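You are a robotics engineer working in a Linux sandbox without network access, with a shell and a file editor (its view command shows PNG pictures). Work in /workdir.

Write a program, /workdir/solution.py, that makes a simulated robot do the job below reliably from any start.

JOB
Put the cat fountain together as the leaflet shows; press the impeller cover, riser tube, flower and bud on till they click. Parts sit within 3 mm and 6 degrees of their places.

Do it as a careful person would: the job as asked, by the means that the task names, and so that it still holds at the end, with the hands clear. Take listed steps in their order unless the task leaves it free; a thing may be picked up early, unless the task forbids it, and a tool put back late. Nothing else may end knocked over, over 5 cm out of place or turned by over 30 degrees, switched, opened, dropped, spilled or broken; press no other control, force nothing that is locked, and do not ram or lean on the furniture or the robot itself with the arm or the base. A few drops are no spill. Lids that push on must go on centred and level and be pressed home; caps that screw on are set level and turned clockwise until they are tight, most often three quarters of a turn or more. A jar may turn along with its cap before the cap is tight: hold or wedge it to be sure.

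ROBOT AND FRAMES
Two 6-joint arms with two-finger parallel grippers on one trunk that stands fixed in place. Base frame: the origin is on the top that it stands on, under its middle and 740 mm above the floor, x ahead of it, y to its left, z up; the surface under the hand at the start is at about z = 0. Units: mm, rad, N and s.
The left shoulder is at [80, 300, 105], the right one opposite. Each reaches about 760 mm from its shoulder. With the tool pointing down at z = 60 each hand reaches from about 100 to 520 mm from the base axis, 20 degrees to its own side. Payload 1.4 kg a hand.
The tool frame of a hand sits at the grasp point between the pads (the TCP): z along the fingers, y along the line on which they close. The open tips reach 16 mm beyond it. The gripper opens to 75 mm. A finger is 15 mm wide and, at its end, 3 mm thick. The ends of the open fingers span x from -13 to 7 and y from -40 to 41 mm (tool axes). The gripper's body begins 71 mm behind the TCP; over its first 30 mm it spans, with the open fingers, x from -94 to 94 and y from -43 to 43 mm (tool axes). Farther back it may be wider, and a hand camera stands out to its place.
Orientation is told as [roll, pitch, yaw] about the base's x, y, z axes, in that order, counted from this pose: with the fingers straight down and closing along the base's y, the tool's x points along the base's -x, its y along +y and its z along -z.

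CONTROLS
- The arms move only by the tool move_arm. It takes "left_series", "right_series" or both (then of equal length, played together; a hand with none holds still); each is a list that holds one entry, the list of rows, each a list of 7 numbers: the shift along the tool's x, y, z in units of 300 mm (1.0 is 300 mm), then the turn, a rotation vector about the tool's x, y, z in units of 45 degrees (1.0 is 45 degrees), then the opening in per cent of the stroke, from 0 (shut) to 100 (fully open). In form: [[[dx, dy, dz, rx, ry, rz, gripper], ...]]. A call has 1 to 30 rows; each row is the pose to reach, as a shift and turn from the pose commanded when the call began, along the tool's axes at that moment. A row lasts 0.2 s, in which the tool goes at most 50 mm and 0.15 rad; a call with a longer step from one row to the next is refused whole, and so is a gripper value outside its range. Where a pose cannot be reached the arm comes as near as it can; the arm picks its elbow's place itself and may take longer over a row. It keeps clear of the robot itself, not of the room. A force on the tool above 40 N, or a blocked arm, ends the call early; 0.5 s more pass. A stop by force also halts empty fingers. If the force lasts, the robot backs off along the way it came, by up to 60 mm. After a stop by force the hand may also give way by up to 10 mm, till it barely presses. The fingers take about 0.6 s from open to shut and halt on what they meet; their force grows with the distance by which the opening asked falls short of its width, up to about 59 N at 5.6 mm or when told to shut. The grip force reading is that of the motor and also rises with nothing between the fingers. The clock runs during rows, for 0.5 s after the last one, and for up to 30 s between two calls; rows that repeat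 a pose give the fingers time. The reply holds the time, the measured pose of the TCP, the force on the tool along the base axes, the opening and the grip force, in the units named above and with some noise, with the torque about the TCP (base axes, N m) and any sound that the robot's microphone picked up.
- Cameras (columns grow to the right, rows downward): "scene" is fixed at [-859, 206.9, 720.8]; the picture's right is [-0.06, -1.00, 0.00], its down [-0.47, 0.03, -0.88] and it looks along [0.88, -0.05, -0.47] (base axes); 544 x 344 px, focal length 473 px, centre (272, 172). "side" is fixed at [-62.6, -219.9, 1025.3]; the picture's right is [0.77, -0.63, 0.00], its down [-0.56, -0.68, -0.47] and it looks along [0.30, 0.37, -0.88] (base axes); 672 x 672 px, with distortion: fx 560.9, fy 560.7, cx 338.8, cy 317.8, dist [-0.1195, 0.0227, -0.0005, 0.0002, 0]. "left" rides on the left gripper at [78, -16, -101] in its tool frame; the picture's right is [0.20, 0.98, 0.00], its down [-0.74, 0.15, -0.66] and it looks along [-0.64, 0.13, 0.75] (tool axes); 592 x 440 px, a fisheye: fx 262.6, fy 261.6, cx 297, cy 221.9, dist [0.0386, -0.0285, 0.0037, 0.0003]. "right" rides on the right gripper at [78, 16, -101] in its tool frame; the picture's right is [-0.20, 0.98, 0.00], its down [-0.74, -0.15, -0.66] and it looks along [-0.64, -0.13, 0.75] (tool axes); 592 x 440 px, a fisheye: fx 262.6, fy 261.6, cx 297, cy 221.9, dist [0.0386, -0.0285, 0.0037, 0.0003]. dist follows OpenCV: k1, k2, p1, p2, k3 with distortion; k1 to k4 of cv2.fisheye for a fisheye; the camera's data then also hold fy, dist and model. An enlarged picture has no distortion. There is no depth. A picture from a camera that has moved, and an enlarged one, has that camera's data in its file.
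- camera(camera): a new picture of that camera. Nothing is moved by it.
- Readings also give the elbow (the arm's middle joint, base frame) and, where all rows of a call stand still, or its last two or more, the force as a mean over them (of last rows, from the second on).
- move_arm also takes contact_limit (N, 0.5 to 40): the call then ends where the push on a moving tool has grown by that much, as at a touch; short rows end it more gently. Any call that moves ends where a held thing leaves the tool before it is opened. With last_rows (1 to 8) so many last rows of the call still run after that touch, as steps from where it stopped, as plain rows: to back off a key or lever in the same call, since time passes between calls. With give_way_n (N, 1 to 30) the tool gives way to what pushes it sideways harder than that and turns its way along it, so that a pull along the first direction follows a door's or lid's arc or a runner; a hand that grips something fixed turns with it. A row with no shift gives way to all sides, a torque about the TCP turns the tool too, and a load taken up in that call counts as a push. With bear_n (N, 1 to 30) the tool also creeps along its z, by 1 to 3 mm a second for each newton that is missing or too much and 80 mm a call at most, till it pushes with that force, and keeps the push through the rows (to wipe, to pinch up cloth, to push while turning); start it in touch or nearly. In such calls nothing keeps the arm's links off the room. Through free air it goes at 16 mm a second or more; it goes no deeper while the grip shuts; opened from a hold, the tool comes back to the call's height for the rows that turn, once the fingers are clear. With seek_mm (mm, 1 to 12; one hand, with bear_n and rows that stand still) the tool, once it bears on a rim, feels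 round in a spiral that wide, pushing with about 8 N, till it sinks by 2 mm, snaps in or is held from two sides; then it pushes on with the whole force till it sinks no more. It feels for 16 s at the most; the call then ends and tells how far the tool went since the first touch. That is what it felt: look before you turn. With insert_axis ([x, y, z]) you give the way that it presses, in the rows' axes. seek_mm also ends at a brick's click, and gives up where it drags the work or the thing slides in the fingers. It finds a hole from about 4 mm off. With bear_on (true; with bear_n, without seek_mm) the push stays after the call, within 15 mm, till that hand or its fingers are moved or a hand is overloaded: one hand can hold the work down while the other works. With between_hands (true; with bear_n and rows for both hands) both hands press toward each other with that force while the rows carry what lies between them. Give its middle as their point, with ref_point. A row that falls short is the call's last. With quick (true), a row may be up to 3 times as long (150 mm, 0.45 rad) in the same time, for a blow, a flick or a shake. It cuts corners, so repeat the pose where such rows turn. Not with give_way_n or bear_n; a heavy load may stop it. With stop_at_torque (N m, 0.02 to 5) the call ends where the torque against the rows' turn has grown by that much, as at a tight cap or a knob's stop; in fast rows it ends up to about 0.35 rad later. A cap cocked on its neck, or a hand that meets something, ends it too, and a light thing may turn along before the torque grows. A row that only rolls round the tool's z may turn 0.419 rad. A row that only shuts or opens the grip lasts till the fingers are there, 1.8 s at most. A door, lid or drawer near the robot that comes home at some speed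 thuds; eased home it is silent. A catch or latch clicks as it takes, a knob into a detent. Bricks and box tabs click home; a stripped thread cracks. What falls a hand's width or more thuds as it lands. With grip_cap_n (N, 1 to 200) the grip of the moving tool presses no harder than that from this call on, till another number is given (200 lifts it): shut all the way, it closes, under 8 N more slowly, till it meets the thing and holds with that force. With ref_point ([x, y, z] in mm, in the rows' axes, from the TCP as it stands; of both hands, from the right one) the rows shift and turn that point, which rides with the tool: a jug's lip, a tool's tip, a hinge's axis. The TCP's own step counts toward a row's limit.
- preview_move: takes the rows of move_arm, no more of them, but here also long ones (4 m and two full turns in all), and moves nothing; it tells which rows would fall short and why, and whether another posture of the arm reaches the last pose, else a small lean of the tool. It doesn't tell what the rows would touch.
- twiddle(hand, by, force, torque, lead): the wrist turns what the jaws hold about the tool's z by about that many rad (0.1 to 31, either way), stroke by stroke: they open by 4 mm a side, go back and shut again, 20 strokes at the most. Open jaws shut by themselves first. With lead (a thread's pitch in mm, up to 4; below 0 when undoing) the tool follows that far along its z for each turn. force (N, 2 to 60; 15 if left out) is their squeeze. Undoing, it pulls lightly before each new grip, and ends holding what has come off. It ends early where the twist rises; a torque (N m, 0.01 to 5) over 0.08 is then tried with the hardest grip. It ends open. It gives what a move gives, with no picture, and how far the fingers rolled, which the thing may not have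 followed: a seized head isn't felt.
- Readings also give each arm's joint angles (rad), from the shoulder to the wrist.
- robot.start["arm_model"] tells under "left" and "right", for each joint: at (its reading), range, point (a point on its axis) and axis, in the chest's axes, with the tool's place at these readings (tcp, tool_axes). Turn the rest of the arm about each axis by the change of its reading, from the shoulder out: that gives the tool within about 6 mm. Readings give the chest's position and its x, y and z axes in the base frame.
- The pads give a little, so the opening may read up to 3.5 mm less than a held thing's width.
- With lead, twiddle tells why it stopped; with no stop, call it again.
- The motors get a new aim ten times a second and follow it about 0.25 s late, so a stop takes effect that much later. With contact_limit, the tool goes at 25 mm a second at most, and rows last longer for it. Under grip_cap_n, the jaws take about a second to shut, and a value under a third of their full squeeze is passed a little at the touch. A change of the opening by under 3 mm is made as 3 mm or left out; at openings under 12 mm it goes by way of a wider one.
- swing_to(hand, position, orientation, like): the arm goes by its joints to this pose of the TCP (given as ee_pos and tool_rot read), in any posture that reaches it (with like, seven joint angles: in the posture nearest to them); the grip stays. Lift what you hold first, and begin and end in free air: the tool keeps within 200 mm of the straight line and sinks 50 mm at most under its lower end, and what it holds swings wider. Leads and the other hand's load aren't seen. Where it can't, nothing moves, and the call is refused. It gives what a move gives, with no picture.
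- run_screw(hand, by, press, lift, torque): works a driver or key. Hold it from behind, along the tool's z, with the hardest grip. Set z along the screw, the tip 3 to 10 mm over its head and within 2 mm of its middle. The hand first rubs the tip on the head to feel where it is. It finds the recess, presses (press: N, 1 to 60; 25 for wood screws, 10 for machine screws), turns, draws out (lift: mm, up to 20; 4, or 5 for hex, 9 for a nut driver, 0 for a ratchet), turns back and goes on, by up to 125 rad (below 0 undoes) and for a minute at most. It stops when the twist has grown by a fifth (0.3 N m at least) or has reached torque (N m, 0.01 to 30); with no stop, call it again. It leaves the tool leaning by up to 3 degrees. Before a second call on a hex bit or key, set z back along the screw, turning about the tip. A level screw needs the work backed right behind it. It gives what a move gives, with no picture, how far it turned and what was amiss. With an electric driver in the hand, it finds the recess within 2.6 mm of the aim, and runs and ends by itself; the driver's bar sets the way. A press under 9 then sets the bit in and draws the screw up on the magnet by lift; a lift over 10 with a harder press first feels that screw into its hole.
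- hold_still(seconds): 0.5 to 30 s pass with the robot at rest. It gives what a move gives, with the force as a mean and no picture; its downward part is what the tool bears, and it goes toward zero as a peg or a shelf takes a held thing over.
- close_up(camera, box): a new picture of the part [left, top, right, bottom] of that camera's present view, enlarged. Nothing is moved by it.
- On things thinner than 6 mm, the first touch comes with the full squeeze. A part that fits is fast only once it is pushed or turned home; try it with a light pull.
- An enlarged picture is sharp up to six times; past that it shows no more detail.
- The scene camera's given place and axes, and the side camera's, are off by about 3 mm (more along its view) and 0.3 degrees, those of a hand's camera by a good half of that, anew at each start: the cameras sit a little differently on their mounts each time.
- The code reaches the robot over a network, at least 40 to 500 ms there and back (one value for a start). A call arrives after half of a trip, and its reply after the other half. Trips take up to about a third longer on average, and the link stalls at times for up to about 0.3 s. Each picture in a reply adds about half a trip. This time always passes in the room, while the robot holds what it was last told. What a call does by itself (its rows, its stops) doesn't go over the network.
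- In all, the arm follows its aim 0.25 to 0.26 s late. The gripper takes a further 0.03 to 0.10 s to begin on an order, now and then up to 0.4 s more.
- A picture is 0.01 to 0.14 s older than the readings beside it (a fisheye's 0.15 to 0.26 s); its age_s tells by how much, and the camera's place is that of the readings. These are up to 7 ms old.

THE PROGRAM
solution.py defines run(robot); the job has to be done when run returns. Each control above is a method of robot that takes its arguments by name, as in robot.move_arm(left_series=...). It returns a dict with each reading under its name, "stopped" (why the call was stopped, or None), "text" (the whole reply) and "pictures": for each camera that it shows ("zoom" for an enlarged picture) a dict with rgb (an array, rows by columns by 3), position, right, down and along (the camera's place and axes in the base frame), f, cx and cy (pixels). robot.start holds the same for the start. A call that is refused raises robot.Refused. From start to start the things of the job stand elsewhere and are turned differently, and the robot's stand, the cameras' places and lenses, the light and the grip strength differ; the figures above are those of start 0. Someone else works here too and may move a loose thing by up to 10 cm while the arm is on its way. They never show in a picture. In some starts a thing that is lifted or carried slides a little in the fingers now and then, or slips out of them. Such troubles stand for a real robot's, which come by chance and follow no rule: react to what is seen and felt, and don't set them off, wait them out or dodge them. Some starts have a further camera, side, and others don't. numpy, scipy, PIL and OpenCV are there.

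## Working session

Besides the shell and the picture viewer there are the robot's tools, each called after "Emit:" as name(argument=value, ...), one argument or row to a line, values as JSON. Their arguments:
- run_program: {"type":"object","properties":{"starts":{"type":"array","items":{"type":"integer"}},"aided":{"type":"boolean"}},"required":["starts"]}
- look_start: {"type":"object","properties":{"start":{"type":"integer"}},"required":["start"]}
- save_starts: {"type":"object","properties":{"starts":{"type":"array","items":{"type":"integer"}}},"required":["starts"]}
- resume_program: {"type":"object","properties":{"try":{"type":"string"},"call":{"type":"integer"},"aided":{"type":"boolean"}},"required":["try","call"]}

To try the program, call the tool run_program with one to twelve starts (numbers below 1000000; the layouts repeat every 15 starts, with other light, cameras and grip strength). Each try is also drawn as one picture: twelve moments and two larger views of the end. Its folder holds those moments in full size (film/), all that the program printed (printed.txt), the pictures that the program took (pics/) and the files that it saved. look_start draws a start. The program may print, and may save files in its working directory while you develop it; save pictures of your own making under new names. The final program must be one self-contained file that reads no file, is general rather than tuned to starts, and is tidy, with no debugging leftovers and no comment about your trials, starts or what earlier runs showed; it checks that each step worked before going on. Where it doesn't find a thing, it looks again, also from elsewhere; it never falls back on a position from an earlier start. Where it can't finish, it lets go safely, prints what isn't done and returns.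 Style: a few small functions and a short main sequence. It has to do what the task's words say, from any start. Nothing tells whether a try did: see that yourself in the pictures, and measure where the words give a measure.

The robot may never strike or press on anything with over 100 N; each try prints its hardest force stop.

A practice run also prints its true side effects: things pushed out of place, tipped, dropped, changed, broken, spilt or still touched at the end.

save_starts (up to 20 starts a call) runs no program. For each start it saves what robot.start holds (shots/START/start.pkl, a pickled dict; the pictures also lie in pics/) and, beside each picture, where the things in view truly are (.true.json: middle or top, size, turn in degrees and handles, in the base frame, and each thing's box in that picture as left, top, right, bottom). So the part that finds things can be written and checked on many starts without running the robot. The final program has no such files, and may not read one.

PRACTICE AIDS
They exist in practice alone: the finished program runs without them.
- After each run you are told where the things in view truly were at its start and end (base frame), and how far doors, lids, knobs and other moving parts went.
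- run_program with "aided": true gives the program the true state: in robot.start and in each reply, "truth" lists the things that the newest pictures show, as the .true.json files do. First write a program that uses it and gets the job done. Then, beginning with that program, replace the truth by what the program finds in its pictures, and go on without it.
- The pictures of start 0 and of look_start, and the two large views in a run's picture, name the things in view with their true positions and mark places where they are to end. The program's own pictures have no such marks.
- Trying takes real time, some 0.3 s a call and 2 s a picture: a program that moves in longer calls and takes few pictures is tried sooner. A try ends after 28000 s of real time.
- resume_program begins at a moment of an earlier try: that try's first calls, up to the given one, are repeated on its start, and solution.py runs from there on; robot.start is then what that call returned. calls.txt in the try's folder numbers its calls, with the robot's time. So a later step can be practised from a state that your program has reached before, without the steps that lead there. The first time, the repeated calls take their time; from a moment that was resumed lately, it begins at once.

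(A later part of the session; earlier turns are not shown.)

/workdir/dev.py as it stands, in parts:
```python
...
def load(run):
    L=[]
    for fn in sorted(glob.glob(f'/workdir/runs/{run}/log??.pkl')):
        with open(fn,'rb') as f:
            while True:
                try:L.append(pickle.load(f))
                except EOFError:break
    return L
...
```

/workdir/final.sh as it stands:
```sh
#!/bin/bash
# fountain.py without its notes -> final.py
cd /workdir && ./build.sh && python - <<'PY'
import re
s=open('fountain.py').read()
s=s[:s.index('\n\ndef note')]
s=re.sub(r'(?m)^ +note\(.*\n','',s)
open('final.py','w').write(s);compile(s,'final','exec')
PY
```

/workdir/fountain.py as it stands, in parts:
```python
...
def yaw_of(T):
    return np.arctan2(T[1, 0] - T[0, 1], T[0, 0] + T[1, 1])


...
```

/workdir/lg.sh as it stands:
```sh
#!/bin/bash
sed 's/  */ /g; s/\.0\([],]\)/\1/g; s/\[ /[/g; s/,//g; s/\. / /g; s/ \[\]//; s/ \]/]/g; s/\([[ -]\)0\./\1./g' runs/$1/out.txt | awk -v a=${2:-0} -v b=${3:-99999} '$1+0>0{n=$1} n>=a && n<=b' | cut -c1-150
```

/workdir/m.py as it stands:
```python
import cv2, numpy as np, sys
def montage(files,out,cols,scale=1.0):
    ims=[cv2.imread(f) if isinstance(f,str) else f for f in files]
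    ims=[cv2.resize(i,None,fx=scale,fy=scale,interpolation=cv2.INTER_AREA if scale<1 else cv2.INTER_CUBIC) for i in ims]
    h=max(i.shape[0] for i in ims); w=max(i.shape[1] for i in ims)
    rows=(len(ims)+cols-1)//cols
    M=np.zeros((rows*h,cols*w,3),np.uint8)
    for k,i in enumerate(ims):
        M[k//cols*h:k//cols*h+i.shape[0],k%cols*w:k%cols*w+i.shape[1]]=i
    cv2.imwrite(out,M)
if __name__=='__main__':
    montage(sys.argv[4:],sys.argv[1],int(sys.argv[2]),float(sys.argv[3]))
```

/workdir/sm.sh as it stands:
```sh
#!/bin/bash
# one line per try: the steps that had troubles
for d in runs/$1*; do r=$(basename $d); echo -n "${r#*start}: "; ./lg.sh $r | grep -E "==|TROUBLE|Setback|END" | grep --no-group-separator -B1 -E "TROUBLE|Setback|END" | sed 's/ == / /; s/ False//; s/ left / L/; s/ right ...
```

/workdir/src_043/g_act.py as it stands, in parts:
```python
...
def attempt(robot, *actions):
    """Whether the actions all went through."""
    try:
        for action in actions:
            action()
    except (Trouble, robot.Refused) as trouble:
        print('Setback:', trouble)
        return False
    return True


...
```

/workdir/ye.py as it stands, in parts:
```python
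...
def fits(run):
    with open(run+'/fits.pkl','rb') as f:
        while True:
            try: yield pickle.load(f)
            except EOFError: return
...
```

Emit:
run_program(
  starts=[144,159,104,106,107,109,112,115,133,117],
  aided=true,
)

```text
start 144: the program ran to its end; ended at 1274 s after 1193 calls; force stops 0; side effects: none; picture: runs/043_start144/film.png
truly, at the start (base frame, mm): fountain basin middle [333.0, 74.0, 48.0], turned -39.0 degrees; fountain pump middle [233.0, 213.0, 22.0], turned 61.0 degrees; pump impeller middle [399.0, -83.0, 14.0], turned 61.0 degrees; sponge sleeve middle [597.0, 260.0, 12.0], turned -38.0 degrees; filter deck middle [352.0, 360.0, 11.0], turned -6.0 degrees; carbon filter middle [195.0, -276.0, 8.0], turned 64.0 degrees; carbon filter middle [14.0, -165.0, 8.0], turned -19.0 degrees; drinking dish middle [154.0, -46.0, 13.0], turned -130.0 degrees; impeller cover middle [460.0, 118.0, 11.0], turned -38.0 degrees; riser tube middle [251.0, -143.0, 53.0], turned -127.0 degrees; flower spout middle [729.0, 285.0, 15.0], turned -34.0 degrees; flower bud middle [133.0, -343.0, 9.0], turned -118.0 degrees; drying stand middle [270.0, -117.0, 12.0], turned -127.0 degrees; leaflet middle [572.0, -107.0, 133.0], turned -133.0 degrees
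truly, at the end (base frame, mm): fountain basin middle [333.0, 74.0, 48.0], turned -39.0 degrees; fountain pump middle [316.0, 86.0, 30.0], turned -38.0 degrees; pump impeller middle [303.0, 95.0, 41.0], turned 70.0 degrees; sponge sleeve middle [304.0, 95.0, 50.0], turned -47.0 degrees; filter deck middle [332.0, 74.0, 77.0], turned -38.0 degrees; carbon filter middle [374.0, 41.0, 78.0], turned 88.0 degrees; carbon filter middle [289.0, 108.0, 78.0], turned -177.0 degrees; drinking dish middle [332.0, 74.0, 103.0], turned -38.0 degrees; impeller cover middle [304.0, 96.0, 49.0], turned -142.0 degrees; riser tube middle [332.0, 73.0, 85.0], turned -180.0 degrees; flower spout middle [332.0, 73.0, 135.0], turned -77.0 degrees; flower bud middle [332.0, 73.0, 151.0], turned 171.0 degrees; drying stand middle [270.0, -117.0, 12.0], turned -127.0 degrees

start 159: the program ran to its end; ended at 1220 s after 1221 calls; force stops 0; side effects: none; picture: runs/043_start159/film.png
truly, at the start (base frame, mm): fountain basin middle [333.0, 74.0, 48.0], turned -39.0 degrees; fountain pump middle [233.0, 213.0, 22.0], turned 61.0 degrees; pump impeller middle [399.0, -83.0, 14.0], turned 61.0 degrees; sponge sleeve middle [597.0, 260.0, 12.0], turned -38.0 degrees; filter deck middle [352.0, 360.0, 11.0], turned -6.0 degrees; carbon filter middle [195.0, -276.0, 8.0], turned 64.0 degrees; carbon filter middle [14.0, -165.0, 8.0], turned -19.0 degrees; drinking dish middle [154.0, -46.0, 13.0], turned -130.0 degrees; impeller cover middle [460.0, 118.0, 11.0], turned -38.0 degrees; riser tube middle [251.0, -143.0, 53.0], turned -127.0 degrees; flower spout middle [729.0, 285.0, 15.0], turned -34.0 degrees; flower bud middle [133.0, -343.0, 9.0], turned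 -118.0 degrees; drying stand middle [270.0, -117.0, 12.0], turned -127.0 degrees; leaflet middle [572.0, -107.0, 133.0], turned -133.0 degrees
truly, at the end (base frame, mm): fountain basin middle [333.0, 74.0, 48.0], turned -39.0 degrees; fountain pump middle [316.0, 86.0, 30.0], turned -39.0 degrees; pump impeller middle [304.0, 95.0, 41.0], turned 68.0 degrees; sponge sleeve middle [304.0, 95.0, 50.0], turned -112.0 degrees; filter deck middle [332.0, 74.0, 77.0], turned -38.0 degrees; carbon filter middle [374.0, 40.0, 78.0], turned 87.0 degrees; carbon filter middle [289.0, 108.0, 78.0], turned -116.0 degrees; drinking dish middle [333.0, 74.0, 103.0], turned -39.0 degrees; impeller cover middle [304.0, 96.0, 49.0], turned -145.0 degrees; riser tube middle [332.0, 73.0, 85.0], turned 179.0 degrees; flower spout middle [332.0, 73.0, 135.0], turned -78.0 degrees; flower bud middle [332.0, 73.0, 151.0], turned 174.0 degrees; drying stand middle [271.0, -117.0, 12.0], turned -126.0 degrees

start 104: the program ran to its end; ended at 1247 s after 935 calls; force stops 0; side effects: none; picture: runs/043_start104/film.png
truly, at the start (base frame, mm): fountain basin middle [423.0, 232.0, 48.0], turned 47.0 degrees; fountain pump middle [608.0, 254.0, 22.0], turned 52.0 degrees; pump impeller middle [419.0, -102.0, 14.0], turned 82.0 degrees; sponge sleeve middle [727.0, 289.0, 12.0], turned -167.0 degrees; filter deck middle [477.0, 519.0, 11.0], turned -171.0 degrees; carbon filter middle [155.0, -137.0, 8.0], turned -175.0 degrees; carbon filter middle [397.0, -247.0, 8.0], turned -1.0 degrees; drinking dish middle [244.0, 56.0, 13.0], turned -120.0 degrees; impeller cover middle [497.0, 95.0, 11.0], turned 87.0 degrees; riser tube middle [337.0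, -78.0, 53.0], turned -123.0 degrees; flower spout middle [749.0, 479.0, 15.0], turned 50.0 degrees; flower bud middle [108.0, 122.0, 9.0], turned -136.0 degrees; drying stand middle [355.0, -51.0, 12.0], turned -123.0 degrees; leaflet middle [689.0, 3.0, 133.0], turned -132.0 degrees
truly, at the end (base frame, mm): fountain basin middle [423.0, 232.0, 48.0], turned 47.0 degrees; fountain pump middle [408.0, 216.0, 30.0], turned 47.0 degrees; pump impeller middle [397.0, 206.0, 41.0], turned 30.0 degrees; sponge sleeve middle [397.0, 206.0, 50.0], turned -141.0 degrees; filter deck middle [422.0, 231.0, 77.0], turned -133.0 degrees; carbon filter middle [384.0, 192.0, 78.0], turned -7.0 degrees; carbon filter middle [458.0, 270.0, 78.0], turned 166.0 degrees; drinking dish middle [422.0, 231.0, 103.0], turned -133.0 degrees; impeller cover middle [397.0, 205.0, 49.0], turned -98.0 degrees; riser tube middle [422.0, 231.0, 85.0], turned -79.0 degrees; flower spout middle [422.0, 231.0, 135.0], turned -5.0 degrees; flower bud middle [422.0, 231.0, 151.0], turned -104.0 degrees; drying stand middle [355.0, -52.0, 12.0], turned -122.0 degrees

start 106: the program ran to its end; ended at 1769 s after 1174 calls; force stops 0; side effects: none; picture: runs/043_start106/film.png
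truly, at the start (base frame, mm): fountain basin middle [314.0, 285.0, 48.0], turned 146.0 degrees; fountain pump middle [552.0, 226.0, 22.0], turned 173.0 degrees; pump impeller middle [87.0, -39.0, 14.0], turned -170.0 degrees; sponge sleeve middle [565.0, 337.0, 12.0], turned -45.0 degrees; filter deck middle [582.0, 535.0, 11.0], turned -145.0 degrees; carbon filter middle [323.0, -210.0, 8.0], turned 81.0 degrees; carbon filter middle [169.0, -203.0, 8.0], turned 122.0 degrees; drinking dish middle [194.0, 95.0, 13.0], turned -146.0 degrees; impeller cover middle [672.0, 436.0, 11.0], turned 4.0 degrees; riser tube middle [347.0, 36.0, 53.0], turned -137.0 degrees; flower spout middle [667.0, 331.0, 15.0], turned 114.0 degrees; flower bud middle [46.0, -127.0, 9.0], turned -147.0 degrees; drying stand middle [370.0, 58.0, 12.0], turned -137.0 degrees; leaflet middle [616.0, 40.0, 133.0], turned -132.0 degrees
truly, at the end (base frame, mm): fountain basin middle [314.0, 285.0, 48.0], turned 146.0 degrees; fountain pump middle [332.0, 272.0, 30.0], turned 146.0 degrees; pump impeller middle [344.0, 264.0, 41.0], turned -126.0 degrees; sponge sleeve middle [345.0, 264.0, 50.0], turned -66.0 degrees; filter deck middle [314.0, 284.0, 77.0], turned 147.0 degrees; carbon filter middle [358.0, 255.0, 78.0], turned 108.0 degrees; drinking dish middle [315.0, 284.0, 103.0], turned -34.0 degrees; impeller cover middle [345.0, 264.0, 49.0], turned 11.0 degrees; riser tube middle [315.0, 284.0, 85.0], turned -51.0 degrees; flower spout middle [315.0, 284.0, 135.0], turned 77.0 degrees; flower bud middle [315.0, 284.0, 151.0], turned 85.0 degrees; drying stand middle [372.0, 57.0, 12.0], turned -135.0 degrees

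start 107: the program ran to its end; ended at 1200 s after 755 calls; force stops 0; side effects: none; picture: runs/043_start107/film.png
truly, at the start (base frame, mm): fountain basin middle [306.0, 280.0, 48.0], turned 172.0 degrees; fountain pump middle [395.0, 437.0, 22.0], turned -47.0 degrees; pump impeller middle [578.0, -160.0, 14.0], turned 124.0 degrees; sponge sleeve middle [200.0, 621.0, 12.0], turned -177.0 degrees; filter deck middle [246.0, 467.0, 11.0], turned -180.0 degrees; carbon filter middle [295.0, -135.0, 8.0], turned 170.0 degrees; carbon filter middle [330.0, -239.0, 8.0], turned 143.0 degrees; drinking dish middle [208.0, 28.0, 13.0], turned -68.0 degrees; impeller cover middle [316.0, 573.0, 11.0], turned -91.0 degrees; riser tube middle [494.0, 13.0, 53.0], turned -58.0 degrees; flower spout middle [412.0, 748.0, 15.0], turned 9.0 degrees; flower bud middle [500.0, -91.0, 9.0], turned 78.0 degrees; leaflet middle [601.0, 358.0, 133.0], turned -87.0 degrees; drying stand middle [477.0, 40.0, 12.0], turned -58.0 degrees
truly, at the end (base frame, mm): fountain basin middle [306.0, 280.0, 48.0], turned 172.0 degrees; fountain pump middle [326.0, 277.0, 30.0], turned 172.0 degrees; pump impeller middle [340.0, 275.0, 41.0], turned -83.0 degrees; sponge sleeve middle [340.0, 275.0, 50.0], turned 134.0 degrees; filter deck middle [305.0, 280.0, 77.0], turned 171.0 degrees; carbon filter middle [357.0, 272.0, 78.0], turned -170.0 degrees; carbon filter middle [250.0, 288.0, 78.0], turned -150.0 degrees; drinking dish middle [306.0, 280.0, 103.0], turned -8.0 degrees; impeller cover middle [341.0, 275.0, 49.0], turned -137.0 degrees; riser tube middle [305.0, 280.0, 85.0], turned -61.0 degrees; flower spout middle [305.0, 280.0, 135.0],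 turned -46.0 degrees; flower bud middle [305.0, 280.0, 151.0], turned 145.0 degrees; leaflet middle [601.0, 358.0, 133.0], turned -87.0 degrees

start 109: the program ran to its end; ended at 1085 s after 832 calls; force stops 0; side effects: none; picture: runs/043_start109/film.png
truly, at the start (base frame, mm): fountain basin middle [315.0, 275.0, 48.0], turned -29.0 degrees; fountain pump middle [485.0, 234.0, 22.0], turned -90.0 degrees; pump impeller middle [217.0, -167.0, 14.0], turned 62.0 degrees; sponge sleeve middle [505.0, 670.0, 12.0], turned 23.0 degrees; filter deck middle [203.0, 564.0, 11.0], turned 6.0 degrees; carbon filter middle [509.0, -58.0, 8.0], turned -160.0 degrees; carbon filter middle [484.0, -167.0, 8.0], turned -48.0 degrees; drinking dish middle [292.0, -6.0, 13.0], turned -88.0 degrees; impeller cover middle [406.0, 541.0, 11.0], turned -145.0 degrees; riser tube middle [462.0, 70.0, 53.0], turned -95.0 degrees; flower spout middle [407.0, 646.0, 15.0], turned -112.0 degrees; flower bud middle [268.0, -247.0, 9.0], turned -172.0 degrees; drying stand middle [465.0, 102.0, 12.0], turned -95.0 degrees; leaflet middle [687.0, 346.0, 133.0], turned -96.0 degrees
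truly, at the end (base frame, mm): fountain basin middle [315.0, 275.0, 48.0], turned -29.0 degrees; fountain pump middle [296.0, 285.0, 30.0], turned -30.0 degrees; pump impeller middle [283.0, 293.0, 41.0], turned -8.0 degrees; sponge sleeve middle [282.0, 293.0, 50.0], turned -47.0 degrees; filter deck middle [314.0, 276.0, 77.0], turned -29.0 degrees; carbon filter middle [361.0, 249.0, 78.0], turned -85.0 degrees; carbon filter middle [266.0, 301.0, 78.0], turned -3.0 degrees; drinking dish middle [313.0, 275.0, 103.0], turned -29.0 degrees; impeller cover middle [283.0, 293.0, 49.0], turned 86.0 degrees; riser tube middle [314.0, 275.0, 85.0], turned -65.0 degrees; flower spout middle [314.0, 275.0, 135.0], turned -173.0 degrees; flower bud middle [314.0, 275.0, 151.0], turned -83.0 degrees

start 112: the program ran to its end; ended at 1465 s after 801 calls; force stops 0; side effects: none; picture: runs/043_start112/film.png
truly, at the start (base frame, mm): fountain basin middle [328.0, -218.0, 48.0], turned 26.0 degrees; fountain pump middle [510.0, -12.0, 22.0], turned -155.0 degrees; pump impeller middle [500.0, -221.0, 14.0], turned 151.0 degrees; sponge sleeve middle [319.0, 238.0, 12.0], turned 58.0 degrees; filter deck middle [189.0, 30.0, 11.0], turned 153.0 degrees; carbon filter middle [585.0, -669.0, 8.0], turned -15.0 degrees; carbon filter middle [525.0, -334.0, 8.0], turned 152.0 degrees; drinking dish middle [212.0, -467.0, 13.0], turned 77.0 degrees; impeller cover middle [372.0, 43.0, 11.0], turned -140.0 degrees; riser tube middle [456.0, -486.0, 53.0], turned -52.0 degrees; flower spout middle [588.0, 147.0, 15.0], turned 129.0 degrees; flower bud middle [422.0, -641.0, 9.0], turned -5.0 degrees; drying stand middle [437.0, -460.0, 12.0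], turned -52.0 degrees
truly, at the end (base frame, mm): fountain basin middle [328.0, -218.0, 48.0], turned 26.0 degrees; fountain pump middle [310.0, -228.0, 30.0], turned 26.0 degrees; sponge sleeve middle [297.0, -234.0, 50.0], turned -58.0 degrees; filter deck middle [329.0, -219.0, 77.0], turned 26.0 degrees; carbon filter middle [375.0, -195.0, 78.0], turned 56.0 degrees; carbon filter middle [279.0, -243.0, 78.0], turned -108.0 degrees; drinking dish middle [329.0, -219.0, 103.0], turned -154.0 degrees; riser tube middle [329.0, -218.0, 85.0], turned 2.0 degrees; flower spout middle [329.0, -218.0, 135.0], turned 53.0 degrees; flower bud middle [329.0, -218.0, 151.0], turned 54.0 degrees; drying stand middle [440.0, -462.0, 12.0], turned -51.0 degrees

start 115: the program ran to its end; ended at 1145 s after 836 calls; force stops 0; side effects: none; picture: runs/043_start115/film.png
truly, at the start (base frame, mm): fountain basin middle [394.0, 152.0, 48.0], turned 36.0 degrees; fountain pump middle [587.0, 516.0, 22.0], turned 19.0 degrees; pump impeller middle [476.0, -51.0, 14.0], turned -90.0 degrees; sponge sleeve middle [719.0, 282.0, 12.0], turned 148.0 degrees; filter deck middle [454.0, 403.0, 11.0], turned -64.0 degrees; carbon filter middle [137.0, -77.0, 8.0], turned 152.0 degrees; carbon filter middle [199.0, -146.0, 8.0], turned -84.0 degrees; drinking dish middle [216.0, 29.0, 13.0], turned -49.0 degrees; impeller cover middle [596.0, 272.0, 11.0], turned 107.0 degrees; riser tube middle [314.0, -87.0, 53.0], turned -136.0 degrees; flower spout middle [818.0, 459.0, 15.0], turned 116.0 degrees; flower bud middle [48.0, -75.0, 9.0], turned -84.0 degrees; drying stand middle [337.0, -64.0, 12.0], turned -136.0 degrees; leaflet middle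 [747.0, 53.0, 133.0], turned -135.0 degrees
truly, at the end (base frame, mm): fountain basin middle [394.0, 152.0, 48.0], turned 36.0 degrees; fountain pump middle [376.0, 140.0, 30.0], turned 36.0 degrees; pump impeller middle [364.0, 131.0, 41.0], turned -84.0 degrees; sponge sleeve middle [364.0, 131.0, 50.0], turned -160.0 degrees; filter deck middle [393.0, 152.0, 77.0], turned -144.0 degrees; carbon filter middle [436.0, 184.0, 78.0], turned -98.0 degrees; carbon filter middle [349.0, 120.0, 78.0], turned -63.0 degrees; drinking dish middle [393.0, 152.0, 103.0], turned 36.0 degrees; impeller cover middle [364.0, 131.0, 49.0], turned -11.0 degrees; riser tube middle [393.0, 152.0, 85.0], turned -114.0 degrees; flower spout middle [393.0, 152.0, 135.0], turned 78.0 degrees; flower bud middle [393.0, 152.0, 151.0], turned 152.0 degrees; drying stand middle [337.0, -65.0, 12.0], turned -135.0 degrees

start 133: the program ran to its end; ended at 1012 s after 809 calls; force stops 0; side effects: none; picture: runs/043_start133/film.png
truly, at the start (base frame, mm): fountain basin middle [218.0, 212.0, 48.0], turned 179.0 degrees; fountain pump middle [375.0, 491.0, 22.0], turned 77.0 degrees; pump impeller middle [389.0, 328.0, 14.0], turned 160.0 degrees; sponge sleeve middle [391.0, 609.0, 12.0], turned 39.0 degrees; filter deck middle [189.0, 493.0, 11.0], turned 129.0 degrees; carbon filter middle [648.0, 14.0, 8.0], turned -148.0 degrees; carbon filter middle [600.0, -70.0, 8.0], turned -162.0 degrees; drinking dish middle [182.0, -1.0, 13.0], turned -85.0 degrees; impeller cover middle [419.0, 681.0, 11.0], turned -148.0 degrees; riser tube middle [369.0, 48.0, 53.0], turned -98.0 degrees; flower spout middle [287.0, 698.0, 15.0], turned 23.0 degrees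; flower bud middle [425.0, -92.0, 9.0], turned -74.0 degrees; leaflet middle [608.0, 352.0, 133.0], turned -85.0 degrees; drying stand middle [374.0, 80.0, 12.0], turned -98.0 degrees
truly, at the end (base frame, mm): fountain basin middle [218.0, 212.0, 48.0], turned 179.0 degrees; fountain pump middle [238.0, 213.0, 30.0], turned 179.0 degrees; pump impeller middle [253.0, 213.0, 41.0], turned 73.0 degrees; sponge sleeve middle [253.0, 213.0, 50.0], turned -13.0 degrees; filter deck middle [216.0, 213.0, 77.0], turned -2.0 degrees; carbon filter middle [269.0, 211.0, 78.0], turned -74.0 degrees; carbon filter middle [162.0, 215.0, 78.0], turned -28.0 degrees; drinking dish middle [218.0, 213.0, 103.0], turned -2.0 degrees; impeller cover middle [253.0, 212.0, 49.0], turned 172.0 degrees; riser tube middle [217.0, 213.0, 85.0], turned -39.0 degrees; flower spout middle [217.0, 213.0, 135.0], turned -69.0 degrees; flower bud middle [217.0, 213.0, 151.0], turned 0.0 degrees; leaflet middle [608.0, 352.0, 133.0], turned -85.0 degrees; drying stand middle [374.0, 80.0, 12.0], turned -98.0 degrees

start 117: the program ran to its end; ended at 1148 s after 708 calls; force stops 0; side effects: none; picture: runs/043_start117/film.png
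truly, at the start (base frame, mm): fountain basin middle [245.0, 77.0, 48.0], turned -82.0 degrees; fountain pump middle [402.0, 139.0, 22.0], turned -170.0 degrees; pump impeller middle [410.0, -300.0, 14.0], turned -119.0 degrees; sponge sleeve middle [500.0, 409.0, 12.0], turned -25.0 degrees; filter deck middle [228.0, 346.0, 11.0], turned -82.0 degrees; carbon filter middle [422.0, -440.0, 8.0], turned 4.0 degrees; carbon filter middle [505.0, -228.0, 8.0], turned 75.0 degrees; drinking dish middle [245.0, -156.0, 13.0], turned -101.0 degrees; impeller cover middle [458.0, 522.0, 11.0], turned 170.0 degrees; riser tube middle [384.0, -177.0, 53.0], turned -109.0 degrees; flower spout middle [432.0, 318.0, 15.0], turned -74.0 degrees; flower bud middle [138.0, -364.0, 9.0], turned -7.0 degrees; drying stand middle [395.0, -147.0, 12.0], turned -109.0 degrees; leaflet middle [600.0, 40.0, 133.0], turned -99.0 degrees
truly, at the end (base frame, mm): fountain basin middle [245.0, 77.0, 48.0], turned -82.0 degrees; fountain pump middle [242.0, 97.0, 30.0], turned -83.0 degrees; pump impeller middle [239.0, 112.0, 41.0], turned -114.0 degrees; sponge sleeve middle [239.0, 112.0, 50.0], turned -101.0 degrees; filter deck middle [244.0, 76.0, 77.0], turned -82.0 degrees; carbon filter middle [252.0, 21.0, 78.0], turned 131.0 degrees; carbon filter middle [237.0, 129.0, 78.0], turned 82.0 degrees; drinking dish middle [245.0, 76.0, 103.0], turned -81.0 degrees; impeller cover middle [240.0, 112.0, 49.0], turned -12.0 degrees; riser tube middle [244.0, 76.0, 85.0], turned -55.0 degrees; flower spout middle [244.0, 76.0, 135.0], turned -120.0 degrees; flower bud middle [244.0, 76.0, 151.0], turned 1.0 degrees; drying stand middle [395.0, -147.0, 12.0], turned -108.0 degrees
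```

```bash
cd /workdir; cp -r src src_043; ./sm.sh 043; ./lg.sh 043_start144 | sed -n '/== bud/,$p' | cut -c1-120| head -12; ./lg.sh 043_start106 | grep -B1 " off " | grep filter | cut -c1-120
```

```text
104: 745 flower L40>;!! flower is not where it was;897 bud L12;END 11;
106: 48 pump L12;!! pump does not go into its place;1136 bud L20;END 11;
107: 183 sleeve L12;!! sleeve did not sit in its place;718 bud L12;END 11;
109: 796 bud L12;END 11;
112: 50 pump R24>;!! pump slipped out of fingers;110 pump R24>;!! pump is not where it was;767 bud R18;END 11;
115: 800 bud L10;END 11;
117: 668 bud R30;END 11;
133: 770 bud L12;END 11;
144: 207 sleeve L32>;!! sleeve is not where it was;1152 bud L18;END 11;
159: 136 impeller R12;!! impeller is not where it was;1185 bud L18;END 11;
1097 == bud right 38.0 [144 -156.]
1102 fit bud .65 moved [-2.4 .5 .6 0 0 -0] err [-2.1 -2.8 .7] true [133 -343 9] 0
1104 fit bud .52 moved [.3 -.2 .3 0 -0 -0] err [-1.9 -3 1.1] true [133 -343 9] 0
1106 at [-.6 -.1 -.3]
1107 gripped 21.3
1114 fit bud .58 moved [-.1 -.6 .2 -.9 1.1 .2] err [-2.8 -1.8 .7] true [147 -152 42] 2
1114 fit bud .61 moved [.2 -.9 -.8 -2 -1 -2.5] err [-3 -1.7 -.3] true [147 -152 42] 2
1114 held [0 -.4 .1 0 1.5 .2]
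1116 sink [.3 .3 .2] [.7 -1.9 6.4] 
1117 sink [-.4 1.3 -.4] [.8 -2.4 6] 
1152 == bud left 18.0 False
1158 fit bud .86 moved [-7.3 5.6 2.9 .1 -.2 .1] err [4.2 3.5 2.9] true [146 -152 9] 0
860 fit filter .79 moved [.3 .4 -.2 .5 .2 0] err [.5 1.1 1.5] true [268 314 78] 0
927 fit filter .77 moved [-.3 .4 -.8 -.2 .3 0] err [.6 .8 .6] true [358 255 78] 0
```

```bash
cd /workdir && ./lg.sh 043_start106 48 260 | grep -E "fit |==|Setb|gripped" | awk '!s[$1]++' | cut -c1-100 | head -32; ./lg.sh 043_start106 48 90 | grep dip; ./lg.sh 043_start107 183 230 | cut -c1-110
```

```text
48 == pump left 12.0 False
52 fit pump .82 moved [.1 -2.6 -.3 .2 .1 .1] err [.5 2.3 .7] true [552 226 22] 0
54 fit pump .77 moved [1.6 .4 -2.4 .2 -.1 -.1] err [-1.1 2.1 -1.7] true [552 226 22] 0
59 gripped 41.7
64 fit pump .73 moved [-.4 -1.3 1.5 .4 .1 -0] err [.2 1.9 1.2] true [331 273 79] 1
65 fit basin .78 moved [.4 -1.5 -.1 .1 .2 .1] err [.4 1.4 .1] true [314 285 48] 0
68 fit pump .72 moved [-0 .1 .1 .1 -0 -0] err [-0 2.7 1.3] true [332 272 42] 0
69 fit basin .7 moved [-.2 -.3 -.5 .1 .1 -.2] err [.8 1.6 -.4] true [314 285 48] 0
77 fit pump .74 moved [-.2 -0 .1 0 .2 0] err [-.1 2.7 1.4] true [334 271 37] 1
97 fit pump .73 moved [-0 -.1 -0 0 -.1 .1] err [.1 1.4 .6] true [334 272 38] 1
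108 fit pump .73 moved [.2 .1 -.1 -0 -.1 -.1] err [-.6 1.2 .6] true [335 277 38] 2
119 fit pump .74 moved [-.2 0 0 0 -0 0] err [.4 1.1 1.3] true [329 273 38] 0
127 fit pump .72 moved [0 -0 -0 -0 .1 0] err [.1 1.2 1.2] true [334 274 38] 0
138 fit pump .73 moved [.1 -.1 -.1 -0 -.1 -0] err [-.2 1.7 1.2] true [330 274 38] 0
147 fit pump .73 moved [-.1 -0 .2 -0 -0 0] err [.1 1.7 1.6] true [330 271 38] 1
154 fit pump .72 moved [.2 .1 -.2 -0 .1 0] err [.3 2.1 .9] true [334 275 38] 1
162 fit pump .73 moved [-.2 .1 .1 .1 0 -0] err [-.4 1.9 1.2] true [329 273 38] 0
172 fit pump .74 moved [0 -0 .1 -.1 0 -0] err [-.5 1.9 1.5] true [335 271 37] 1
202 fit pump .74 moved [-.1 -0 -.1 .1 -.1 -0] err [.1 .9 1] true [331 276 38] 0
214 fit pump .72 moved [.1 -.1 -.2 -.1 -0 0] err [-0 1.2 1.2] true [329 273 38] 0
221 fit pump .73 moved [-0 -0 .1 -0 0 0] err [.2 2.2 .9] true [336 273 38] 1
Setback: the pump does not go into its place
250 fit pump .74 moved [0 -.1 -.1 -.2 -0 -0] err [-1.9 .6 .9] true [266 -61 50] 0
256 == pump left 12.0 False
260 fit pump .8 moved [-.6 -.1 .6 -0 -.1 .1] err [-2.2 .8 .6] true [266 -60 22] 0
74 dip [0 .] 0 [.6 0 .8] .63 [-7.2 -.4 2.1]
75 dip [0 .] 5 [1.1 -.3 .8] .78 [-3.9 .6 2]
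76 dip [0 .] 9 [1.9 -1.2 .6] 1.05 [-2.9 -.4 1.3]
183 off [-.1 .1 .6 .2 -.2 -0]
183 == sleeve left 12.0 False
187 fit sleeve .93 moved [.1 -1.8 .3 .2 -.2 .1] err [.3 .2 -.4] true [200 621 12] 0
189 fit sleeve .9 moved [.5 -.3 0 .1 -.1 0] err [.8 -.1 -.4] true [200 621 12] 0
193 at [-.8 .6 -1.1]
194 gripped 40.7
199 fit sleeve .79 moved [.5 .7 -.3 .2 0 -.2] err [1.2 .3 -.3] true [341 274 113] 0
199 fit sleeve .79 moved [.5 .8 -.4 .3 .1 -.4] err [1.2 .3 -.4] true [341 274 113] 0
199 held [.7 -.1 -.5 .1 -.2 -.3]
200 fit basin .71 moved [-.7 -.3 -.9 .2 .3 0] err [-.2 .3 -0] true [306 280 48] 0
201 fit cover .76 moved [-.5 -.7 1.6 .1 -0 .1] err [-.3 .3 1.1] true [341 275 49] 0
204 fit sleeve .79 moved [.1 .2 -.1 .1 .1 -.1] err [.9 .4 -.4] true [340 274 77] 0
204 fit sleeve .79 moved [.1 .2 -.1 .1 .1 -.1] err [.9 .4 -.4] true [340 274 77] 0
204 held [.2 -0 -.1 .1 -0 -.1]
205 fit cover .77 moved [.1 -.1 -.9 -.1 0 -.2] err [-.3 .2 .3] true [341 275 49] 0
208 over [0 -.1 .2] .24
218 fit sleeve .41 moved [-1.2 -.6 -2.3 -.8 1.6 -0] err [9.9 -.3 -14.7] true [330 276 63] 40
220 fit sleeve .31 moved [.3 -1 -.1 -.6 .7 0] err [10.2 -1.5 -12.5] true [330 276 63] 40
220 off [-0 -0 0 0 0 .1]
223 gripped 47.0
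Setback: the sleeve did not sit in its place
```

```bash
cd /workdir && cat > y3.py <<'EOF'
import pickle,sys,numpy as np
from fountain import *
f=open(f'runs/{sys.argv[1]}/fits.pkl','rb');seen=set()
while 1:
    try:d=pickle.load(f)
    except EOFError:break
    if int(sys.argv[2])<=d['n']<=int(sys.argv[3]) and d['n'] not in seen:
        seen.add(d['n']);print(d['n'],d['kind'],'%.1f'%np.degrees(yaw_of(d['pose'])),d['pose'][:2,3].round(1),{k:v for k,v in d['truth'].items() if k in('turn','centre','yaw')})
EOF
python y3.py 043_start106 60 300; cat ds.py | head -20; python ds.py 042; python ds.py 043
```

```text
64 pump 146.1 [331.3 274.8] {'centre': [331.0, 273.0, 79.0], 'yaw': 146.0}
65 basin 146.1 [314.5 286.3] {'centre': [314.0, 285.0, 48.0], 'yaw': 146.0}
68 pump 146.1 [332.  274.6] {'centre': [332.0, 272.0, 42.0], 'yaw': 146.0}
69 basin 145.9 [314.8 286.4] {'centre': [314.0, 285.0, 48.0], 'yaw': 146.0}
77 pump 145.5 [334.2 273.4] {'centre': [334.0, 271.0, 37.0], 'yaw': 145.0}
97 pump 145.5 [334.2 273.1] {'centre': [334.0, 272.0, 38.0], 'yaw': 146.0}
108 pump 145.5 [334.6 278.5] {'centre': [335.0, 277.0, 38.0], 'yaw': 146.0}
119 pump 145.5 [329.4 273.9] {'centre': [329.0, 273.0, 38.0], 'yaw': 146.0}
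127 pump 146.1 [334. 275.] {'centre': [334.0, 274.0, 38.0], 'yaw': 146.0}
138 pump 145.3 [329.7 275.6] {'centre': [330.0, 274.0, 38.0], 'yaw': 145.0}
147 pump 145.8 [330.1 272.2] {'centre': [330.0, 271.0, 38.0], 'yaw': 146.0}
154 pump 144.7 [334.3 277.2] {'centre': [334.0, 275.0, 38.0], 'yaw': 145.0}
162 pump 146.1 [328.6 274.7] {'centre': [329.0, 273.0, 38.0], 'yaw': 146.0}
172 pump 144.8 [334.7 272.5] {'centre': [335.0, 271.0, 37.0], 'yaw': 145.0}
202 pump 146.3 [331.  276.7] {'centre': [331.0, 276.0, 38.0], 'yaw': 147.0}
214 pump 144.9 [329.  273.9] {'centre': [329.0, 273.0, 38.0], 'yaw': 145.0}
221 pump 146.6 [336.2 275.2] {'centre': [336.0, 273.0, 38.0], 'yaw': 147.0}
250 pump -147.3 [264.1 -60.5] {'centre': [266.0, -61.0, 50.0], 'yaw': -147.0}
260 pump -147.4 [263.8 -59.2] {'centre': [266.0, -60.0, 22.0], 'yaw': -147.0}
262 pump -147.3 [265.  -59.9] {'centre': [266.0, -60.0, 22.0], 'yaw': -147.0}
270 pump 146.3 [333.7 276.1] {'centre': [333.0, 274.0, 77.0], 'yaw': 146.0}
271 basin 146.1 [314.4 286.4] {'centre': [314.0, 285.0, 48.0], 'yaw': 146.0}
274 pump 146.2 [332.  275.3] {'centre': [332.0, 273.0, 42.0], 'yaw': 146.0}
275 basin 146.1 [315.3 286.7] {'centre': [314.0, 285.0, 48.0], 'yaw': 146.0}
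284 pump 145.3 [334.7 273.3] {'centre': [334.0, 271.0, 38.0], 'yaw': 145.0}
293 pump 145.9 [333.3 277.4] {'centre': [333.0, 276.0, 38.0], 'yaw': 146.0}
# dips needed per insertion
import sys,re,glob,collections
R=collections.defaultdict(list)
for f in sorted(sum((glob.glob(f'runs/{p}*/out.txt') for p in sys.argv[1:]),[])):
    n=0;kind=None;pr=''
    for l in list(open(f))+['== end']:
        m=re.search(r'== (\w+)',l)
        if m:
            if n:R[kind].append('%d%s%s'%(n,pr,'(%s)'%f.split('start')[1][:-8] if n>6 else ''))
            kind=m[1];n=0;pr=''
        n+=' dip ' in l
        m=re.search(r'press (\d+)',l)
        if m:pr={'14':'','21':"'",'27':'"','32':'!'}[m[1]]
for k,v in R.items():print(k,*v)
pump 1 1 4 4 1 1 2 1 2 4 1 1
impeller 1 1 1 1 1 1 1 1 1 1 1 1
cover 3 2' 2' 2' 2 4' 2' 3' 2 2' 2' 2
tube 1' 1' 1 3' 1' 1 1' 1' 1 1 1' 1'
deck 2 2 2 3 2 2 5 2 3 2 2 2
filter 1 1 39(102) 1 2 1 1 1 1 1 1 1 1 1 1 1 1 1 1 1 1 1 1 1 1
dish 15(101) 24(102) 5 2 2 2 14(111) 2 2 13(118) 5 5
flower 2' 3' 1' 1" 1' 1' 7'(111) 3' 1' 1' 1" 1'
bud 1 1 1 1 1 2 3 1 1 1
pump 4 39(106) 36(106) 1 1 1 1 1 1 1 2
impeller 1 1 2 1 1 1 1 1 1 1
cover 2 2 2 2 4' 2' 4' 3' 2' 4'
tube 1' 1' 1' 1' 1 1' 1' 1 1' 1'
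deck 2 17(106) 12(107) 2 2 5 2 2 4 2
filter 1 1 1 1 1 1 1 1 1 1 1 1 1 1 1 1 1 1 1 1
dish 2 3 2 2 4 8(115) 2 2 3 2
flower 6' 1' 2' 1' 1' 1' 8'(117) 1' 2' 3'
bud 1 1 2 1 1 1 3 1 2 1
```

```bash
cd /workdir && ./lg.sh 043_start106 70 440 | grep -E "dip \[.*\] 0 |sink| off" | cut -c1-100; python tj.py 043_start106 70 96 | cut -c1-150; python m.py v/a.png 3 0.7 runs/043_start106/f069_basin.jpg runs/043_start106/f077_pump.jpg runs/043_start106/f127_pump.jpg
```

```text
74 dip [0 .] 0 [.6 0 .8] .63 [-7.2 -.4 2.1]
94 dip [0 .] 0 [.6 -.2 1.1] .43 [-7.2 .2 3]
105 dip [.1 -1.2] 0 [1 1.4 1.2] .3 [-6.5 -.4 .9]
116 dip [.9 1.2] 0 [-1.9 -.2 1.7] .55 [-5.2 -.7 3.2]
124 dip [-1.7 -.3] 0 [1.2 -0 1.2] .55 [-6.9 .5 2.6]
135 dip [1.6 -1] 0 [-.8 2.1 1.6] .32 [-6.3 .7 3.8]
144 dip [-.5 2] 0 [-1.2 -1.8 1.8] 1.09 [-4.9 .1 3.4]
151 dip [-1 -2.] 0 [1.5 1.7 1.4] .31 [-4.3 .2 2]
159 dip [2.3 .8] 0 [-2.4 .7 1.5] .39 [-5.5 -.2 2.4]
169 dip [-2.4 1] 0 [.6 -1.4 1] .77 [-6 .4 2.2]
199 dip [1.1 -2.4] 0 [-.7 2.7 1.5] .29 [-6 .6 3.6]
211 dip [.8 2.7] 0 [-2.1 -1.5 1.9] 1.06 [-5 1.4 3.3]
218 dip [-2.5 -1.5] 0 [2.6 .5 1.4] .19 [-4.4 -.1 2]
252 sink [-.6 .5 1] [.8 -2.6 4.4] 
253 sink [-.5 .3 .5] [.8 -3.2 6.7] 
281 dip [0 .] 0 [.1 -.2 1] .5 [-5.6 -.6 1.9]
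290 dip [0 .] 0 [.1 -.2 1.2] .5 [-4.5 -.6 2.9]
307 dip [.1 -1.2] 0 [.9 1.1 1.2] .53 [-6.4 .4 1.7]
321 dip [.9 1.2] 0 [-2.1 -.2 1.7] .41 [-4.3 .7 2.5]
333 dip [-1.7 -.3] 0 [1.5 -.2 1.3] .46 [-5.6 -.4 .9]
340 dip [1.6 -1] 0 [-.9 1.8 1.2] .37 [-5.7 1.7 2.3]
349 dip [-.5 2] 0 [-.4 -1.9 1.7] .63 [-5.6 .7 2.4]
358 dip [-1 -2.] 0 [1.7 1 1.6] .77 [-5.2 .6 .9]
367 dip [2.3 .8] 0 [-2.6 .8 1.9] .44 [-3.7 .4 2.8]
377 dip [-2.4 1] 0 [.9 -1.4 .9] .66 [-5 -1.6 1]
385 dip [1.1 -2.4] 0 [.4 2.7 .8] .55 [-6.2 -.4 1.2]
393 dip [.8 2.7] 0 [-2.2 -1.3 1.1] .64 [-5.8 .5 1.4]
396 sink [.4 1.4 -6.6] [4.6 .9 3.1] 
397 sink [.5 1.4 1.1] [5.1 1.3 9.6] 
401 off [1 1 1.8 .4 .1 -.5]
435 dip [0 .] 0 [-.5 -.1 -2.2] .12 [-2.3 -.6 1.5]
436 sink [-.7 -.1 -10.3] [1.2 -2.1 3.1] 
437 sink [-.8 .1 -.9] [.9 -1.1 3.8] 
438 sink [-.8 0 -1.5] [1 -.5 6.9] 
70 move_ 1 dq [-0.3  1.6 -3.   1.8  0.7  0.3] aim-q [ 2. -4. -5. -4. -0. -0.] tau/K [ -2.  -2.  -6. -19. -10.   2.]
71 move_ 2 dq [ -0.1   0.   22.6 -22.    0.    0.1] aim-q [  2.  -4. -12.  -5.  -0.  -0.] tau/K [-1. -6. -6. -2. -1.  2.]
72 move_ 2 dq [  2.7 -22.9  -1.1  -9.1  -1.9  -0.7] aim-q [ -1.   9. -11.  -2.   2.   0.] tau/K [  3.  -5. -13. -58.  14.  -9.]
73 move_ 2 dq [ 0.6 19.6  0.   2.6 -0.2 -1. ] aim-q [ -1. -10. -11.  -3.   2.   1.] tau/K [ 3.  0. 10. 75. 25. -4.]
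74 move_ 6 dq [-1.4  3.9  0.5 -1.4  1.6  1.1] aim-q [ 2. 27. -4.  0.  0. -1.] tau/K [   3.    3.  -20. -152.   37.  -20.]
75 move_ 27 dq [-0.9 -0.3  0.3 -2.  -1.8 -3.4] aim-q [ 2. 19. -0.  3.  2.  4.] tau/K [ -0.   5.  -8. -79.   7.  -4.]
76 move_ 27 dq [ 0.8  0.7  0.3 -3.5 -5.5 -6.6] aim-q [ 0. 18. -0.  6.  7.  7.] tau/K [  3.   3.  -6. -55.  24.  -5.]
77 close 0 dq [ 0.2 -0.6  0.1 -0.4 -0.5 -0.1]
78 move_ 5 dq [ -3.6  -0.  -17.2  34.7  10.8   8.7] aim-q [ -4.  15. -29.  14.  11.   9.] tau/K [  -0.  -16.  -37. -146.    5.   -2.]
79 move_ 1 dq [ 1.  -0.  -1.2  2.5 -2.1 -1.7] aim-q [ 0. -4. -6. -5.  3.  2.] tau/K [-0. -3. -2.  2. -0.  1.]
80 move_ 2 dq [  1.6  -0.2  12.1 -14.6  -0.5  -0.7] aim-q [-1. -4. -9. -9.  4.  3.] tau/K [  1.   0.  -0. -13.   9.  -3.]
81 move_ 2 dq [ 0.6  0.1 -0.4  0.3 -0.1 -0.5] aim-q [ -2.  -4.  -8. -11.   4.   3.] tau/K [  0.  -5.  -6. -24.   8.  -4.]
82 move_ 2 dq [ 1.1 -0.1  0.1 -0.1  0.2  0.8] aim-q [ -3.  -4.  -8. -10.   4.   3.] tau/K [ 3. -3. -3. -8. 23. -3.]
83 move_ 2 dq [-2.9 -0.4  0.4 -0.6 -0.4 -0.4] aim-q [ -0.  -4.  -9. -10.   4.   3.] tau/K [-1.  1.  4.  6. -2.  7.]
84 move_ 2 dq [-0.9  0.4 -0.1 -0.   1.   0.1] aim-q [  1.  -4.  -9. -10.   3.   3.] tau/K [  2.  -3.  -2. -16.  15.  -5.]
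85 move_ 2 dq [-0.3 -0.1 -0.2  0.3  0.1  0.3] aim-q [  1.  -4.  -8. -10.   3.   2.] tau/K [  3.  -6.  -7. -25.  18.  -6.]
86 move_ 2 dq [ 2.4  0.5 -0.3  0.1 -0.7 -0.4] aim-q [ -2.  -5.  -8. -10.   4.   3.] tau/K [ 2.  0.  2. -3. 13. -5.]
87 move_ 2 dq [-1.7 -0.3 -0.   0.3 -0.1 -0.3] aim-q [  0.  -5.  -8. -10.   4.   3.] tau/K [ 1. -3.  0.  8. 11.  2.]
88 move_ 2 dq [-0.3  0.  -0.  -0.   0.1  0.3] aim-q [  0.  -5.  -8. -10.   4.   3.] tau/K [-1. -1. -1. -6.  1.  2.]
89 move_ 2 dq [ 0.   0.3 -0.3 -0.  -0.  -0. ] aim-q [  0.  -5.  -8. -10.   4.   3.] tau/K [-2. -2.  2. 16. -6.  5.]
90 move_ 2 dq [ 2.   0.2  0.1 -0.9  0.   0. ] aim-q [-2. -5. -8. -9.  4.  3.] tau/K [  2.  -4.  -3. -11.  13.  -5.]
91 move_ 2 dq [ -0.7  -0.6   0.5 -11.7   0.2   0.3] aim-q [-1. -4. -8.  3.  4.  3.] tau/K [-2. -5. -4.  6. -9.  7.]
92 move_ 2 dq [ 0.2  0.6 -0.5 12.2 -0.7  0.2] aim-q [ -1.  -5.  -8. -10.   4.   2.] tau/K [ -4. -10. -17. -59. -18.  -0.]
93 move_ 2 dq [-1.1 -1.  -0.1 -9.   0.1 -0.1] aim-q [ 0. -4. -8. -1.  4.  2.] tau/K [-2. -5. -3. 24. -6.  3.]
94 move_ 6 dq [ 0.9  8.2 -2.7  2.5 -0.2 -0.1] aim-q [ 0. 24. -2. -1.  2.  1.] tau/K [   1.    7.  -17. -149.   26.  -18.]
95 move_ 27 dq [ 1.  -0.4  0.4 -2.1 -1.3 -2.5] aim-q [ 0. 20. -1.  5.  3.  3.] tau/K [  0.   4.  -8. -87.  13.  -8.]
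96 move_ 27 dq [ 1.3  1.8 -0.5 -3.4 -6.6 -3.8] aim-q [-0. 18. -0.  8.  9.  4.] tau/K [  3.   7.  -2. -47.  27.  -5.]
```

View /workdir/v/a.png

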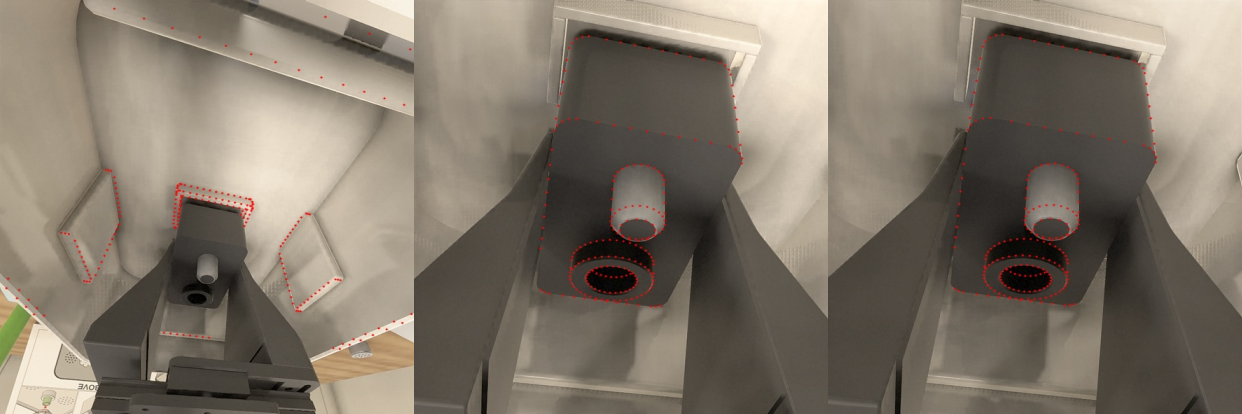

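```bash
cd /workdir && sed -i 's/except (Trouble, robot.Refused) as trouble/except (Trouble, robot.Refused, ValueError) as trouble/' src/g_act.py && ./final.sh && cp final.py solution.py && cp final.py final_044.py && grep -c note solution.py; wc solution.py; tail -32 solution.py
```

```text
0
 1514 10992 81745 solution.py

def unspun(T, like):
    """The pose turned about its own z till it is most like the other."""
    return T @ place(yaw=-yaw_of(inv(like) @ T))


def gripped(held, grasp):
    """Where a part comes to lie in the hand as the fingers centre it."""
    held = pose(turn=np.arcsin(held[1, 2]) * unit(np.cross([0, 1, 0], held[:3, 2]))) @ held
    held[1, 3] = inv(grasp.pose)[1, 3]
    return held


def attempt(robot, *actions):
    """Whether the actions all went through."""
    try:
        for action in actions:
            action()
    except (Trouble, robot.Refused, ValueError) as trouble:
        print('Setback:', trouble)
        return False
    return True


def run(robot):
    job = Job(robot)
    afresh = job.retreat, job.survey, job.unload, job.fit_next
    while len(job.seated) < len(STEPS):
        if not (job.seated and attempt(robot, job.fit_next) or any(attempt(robot, *afresh) for _ in range(TRIES))):
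            print('Not in place:', ', '.join(step.kind for step in STEPS[len(job.seated):]))
            break
    any(attempt(robot, job.unload, job.retreat) for _ in range(TRIES))
```

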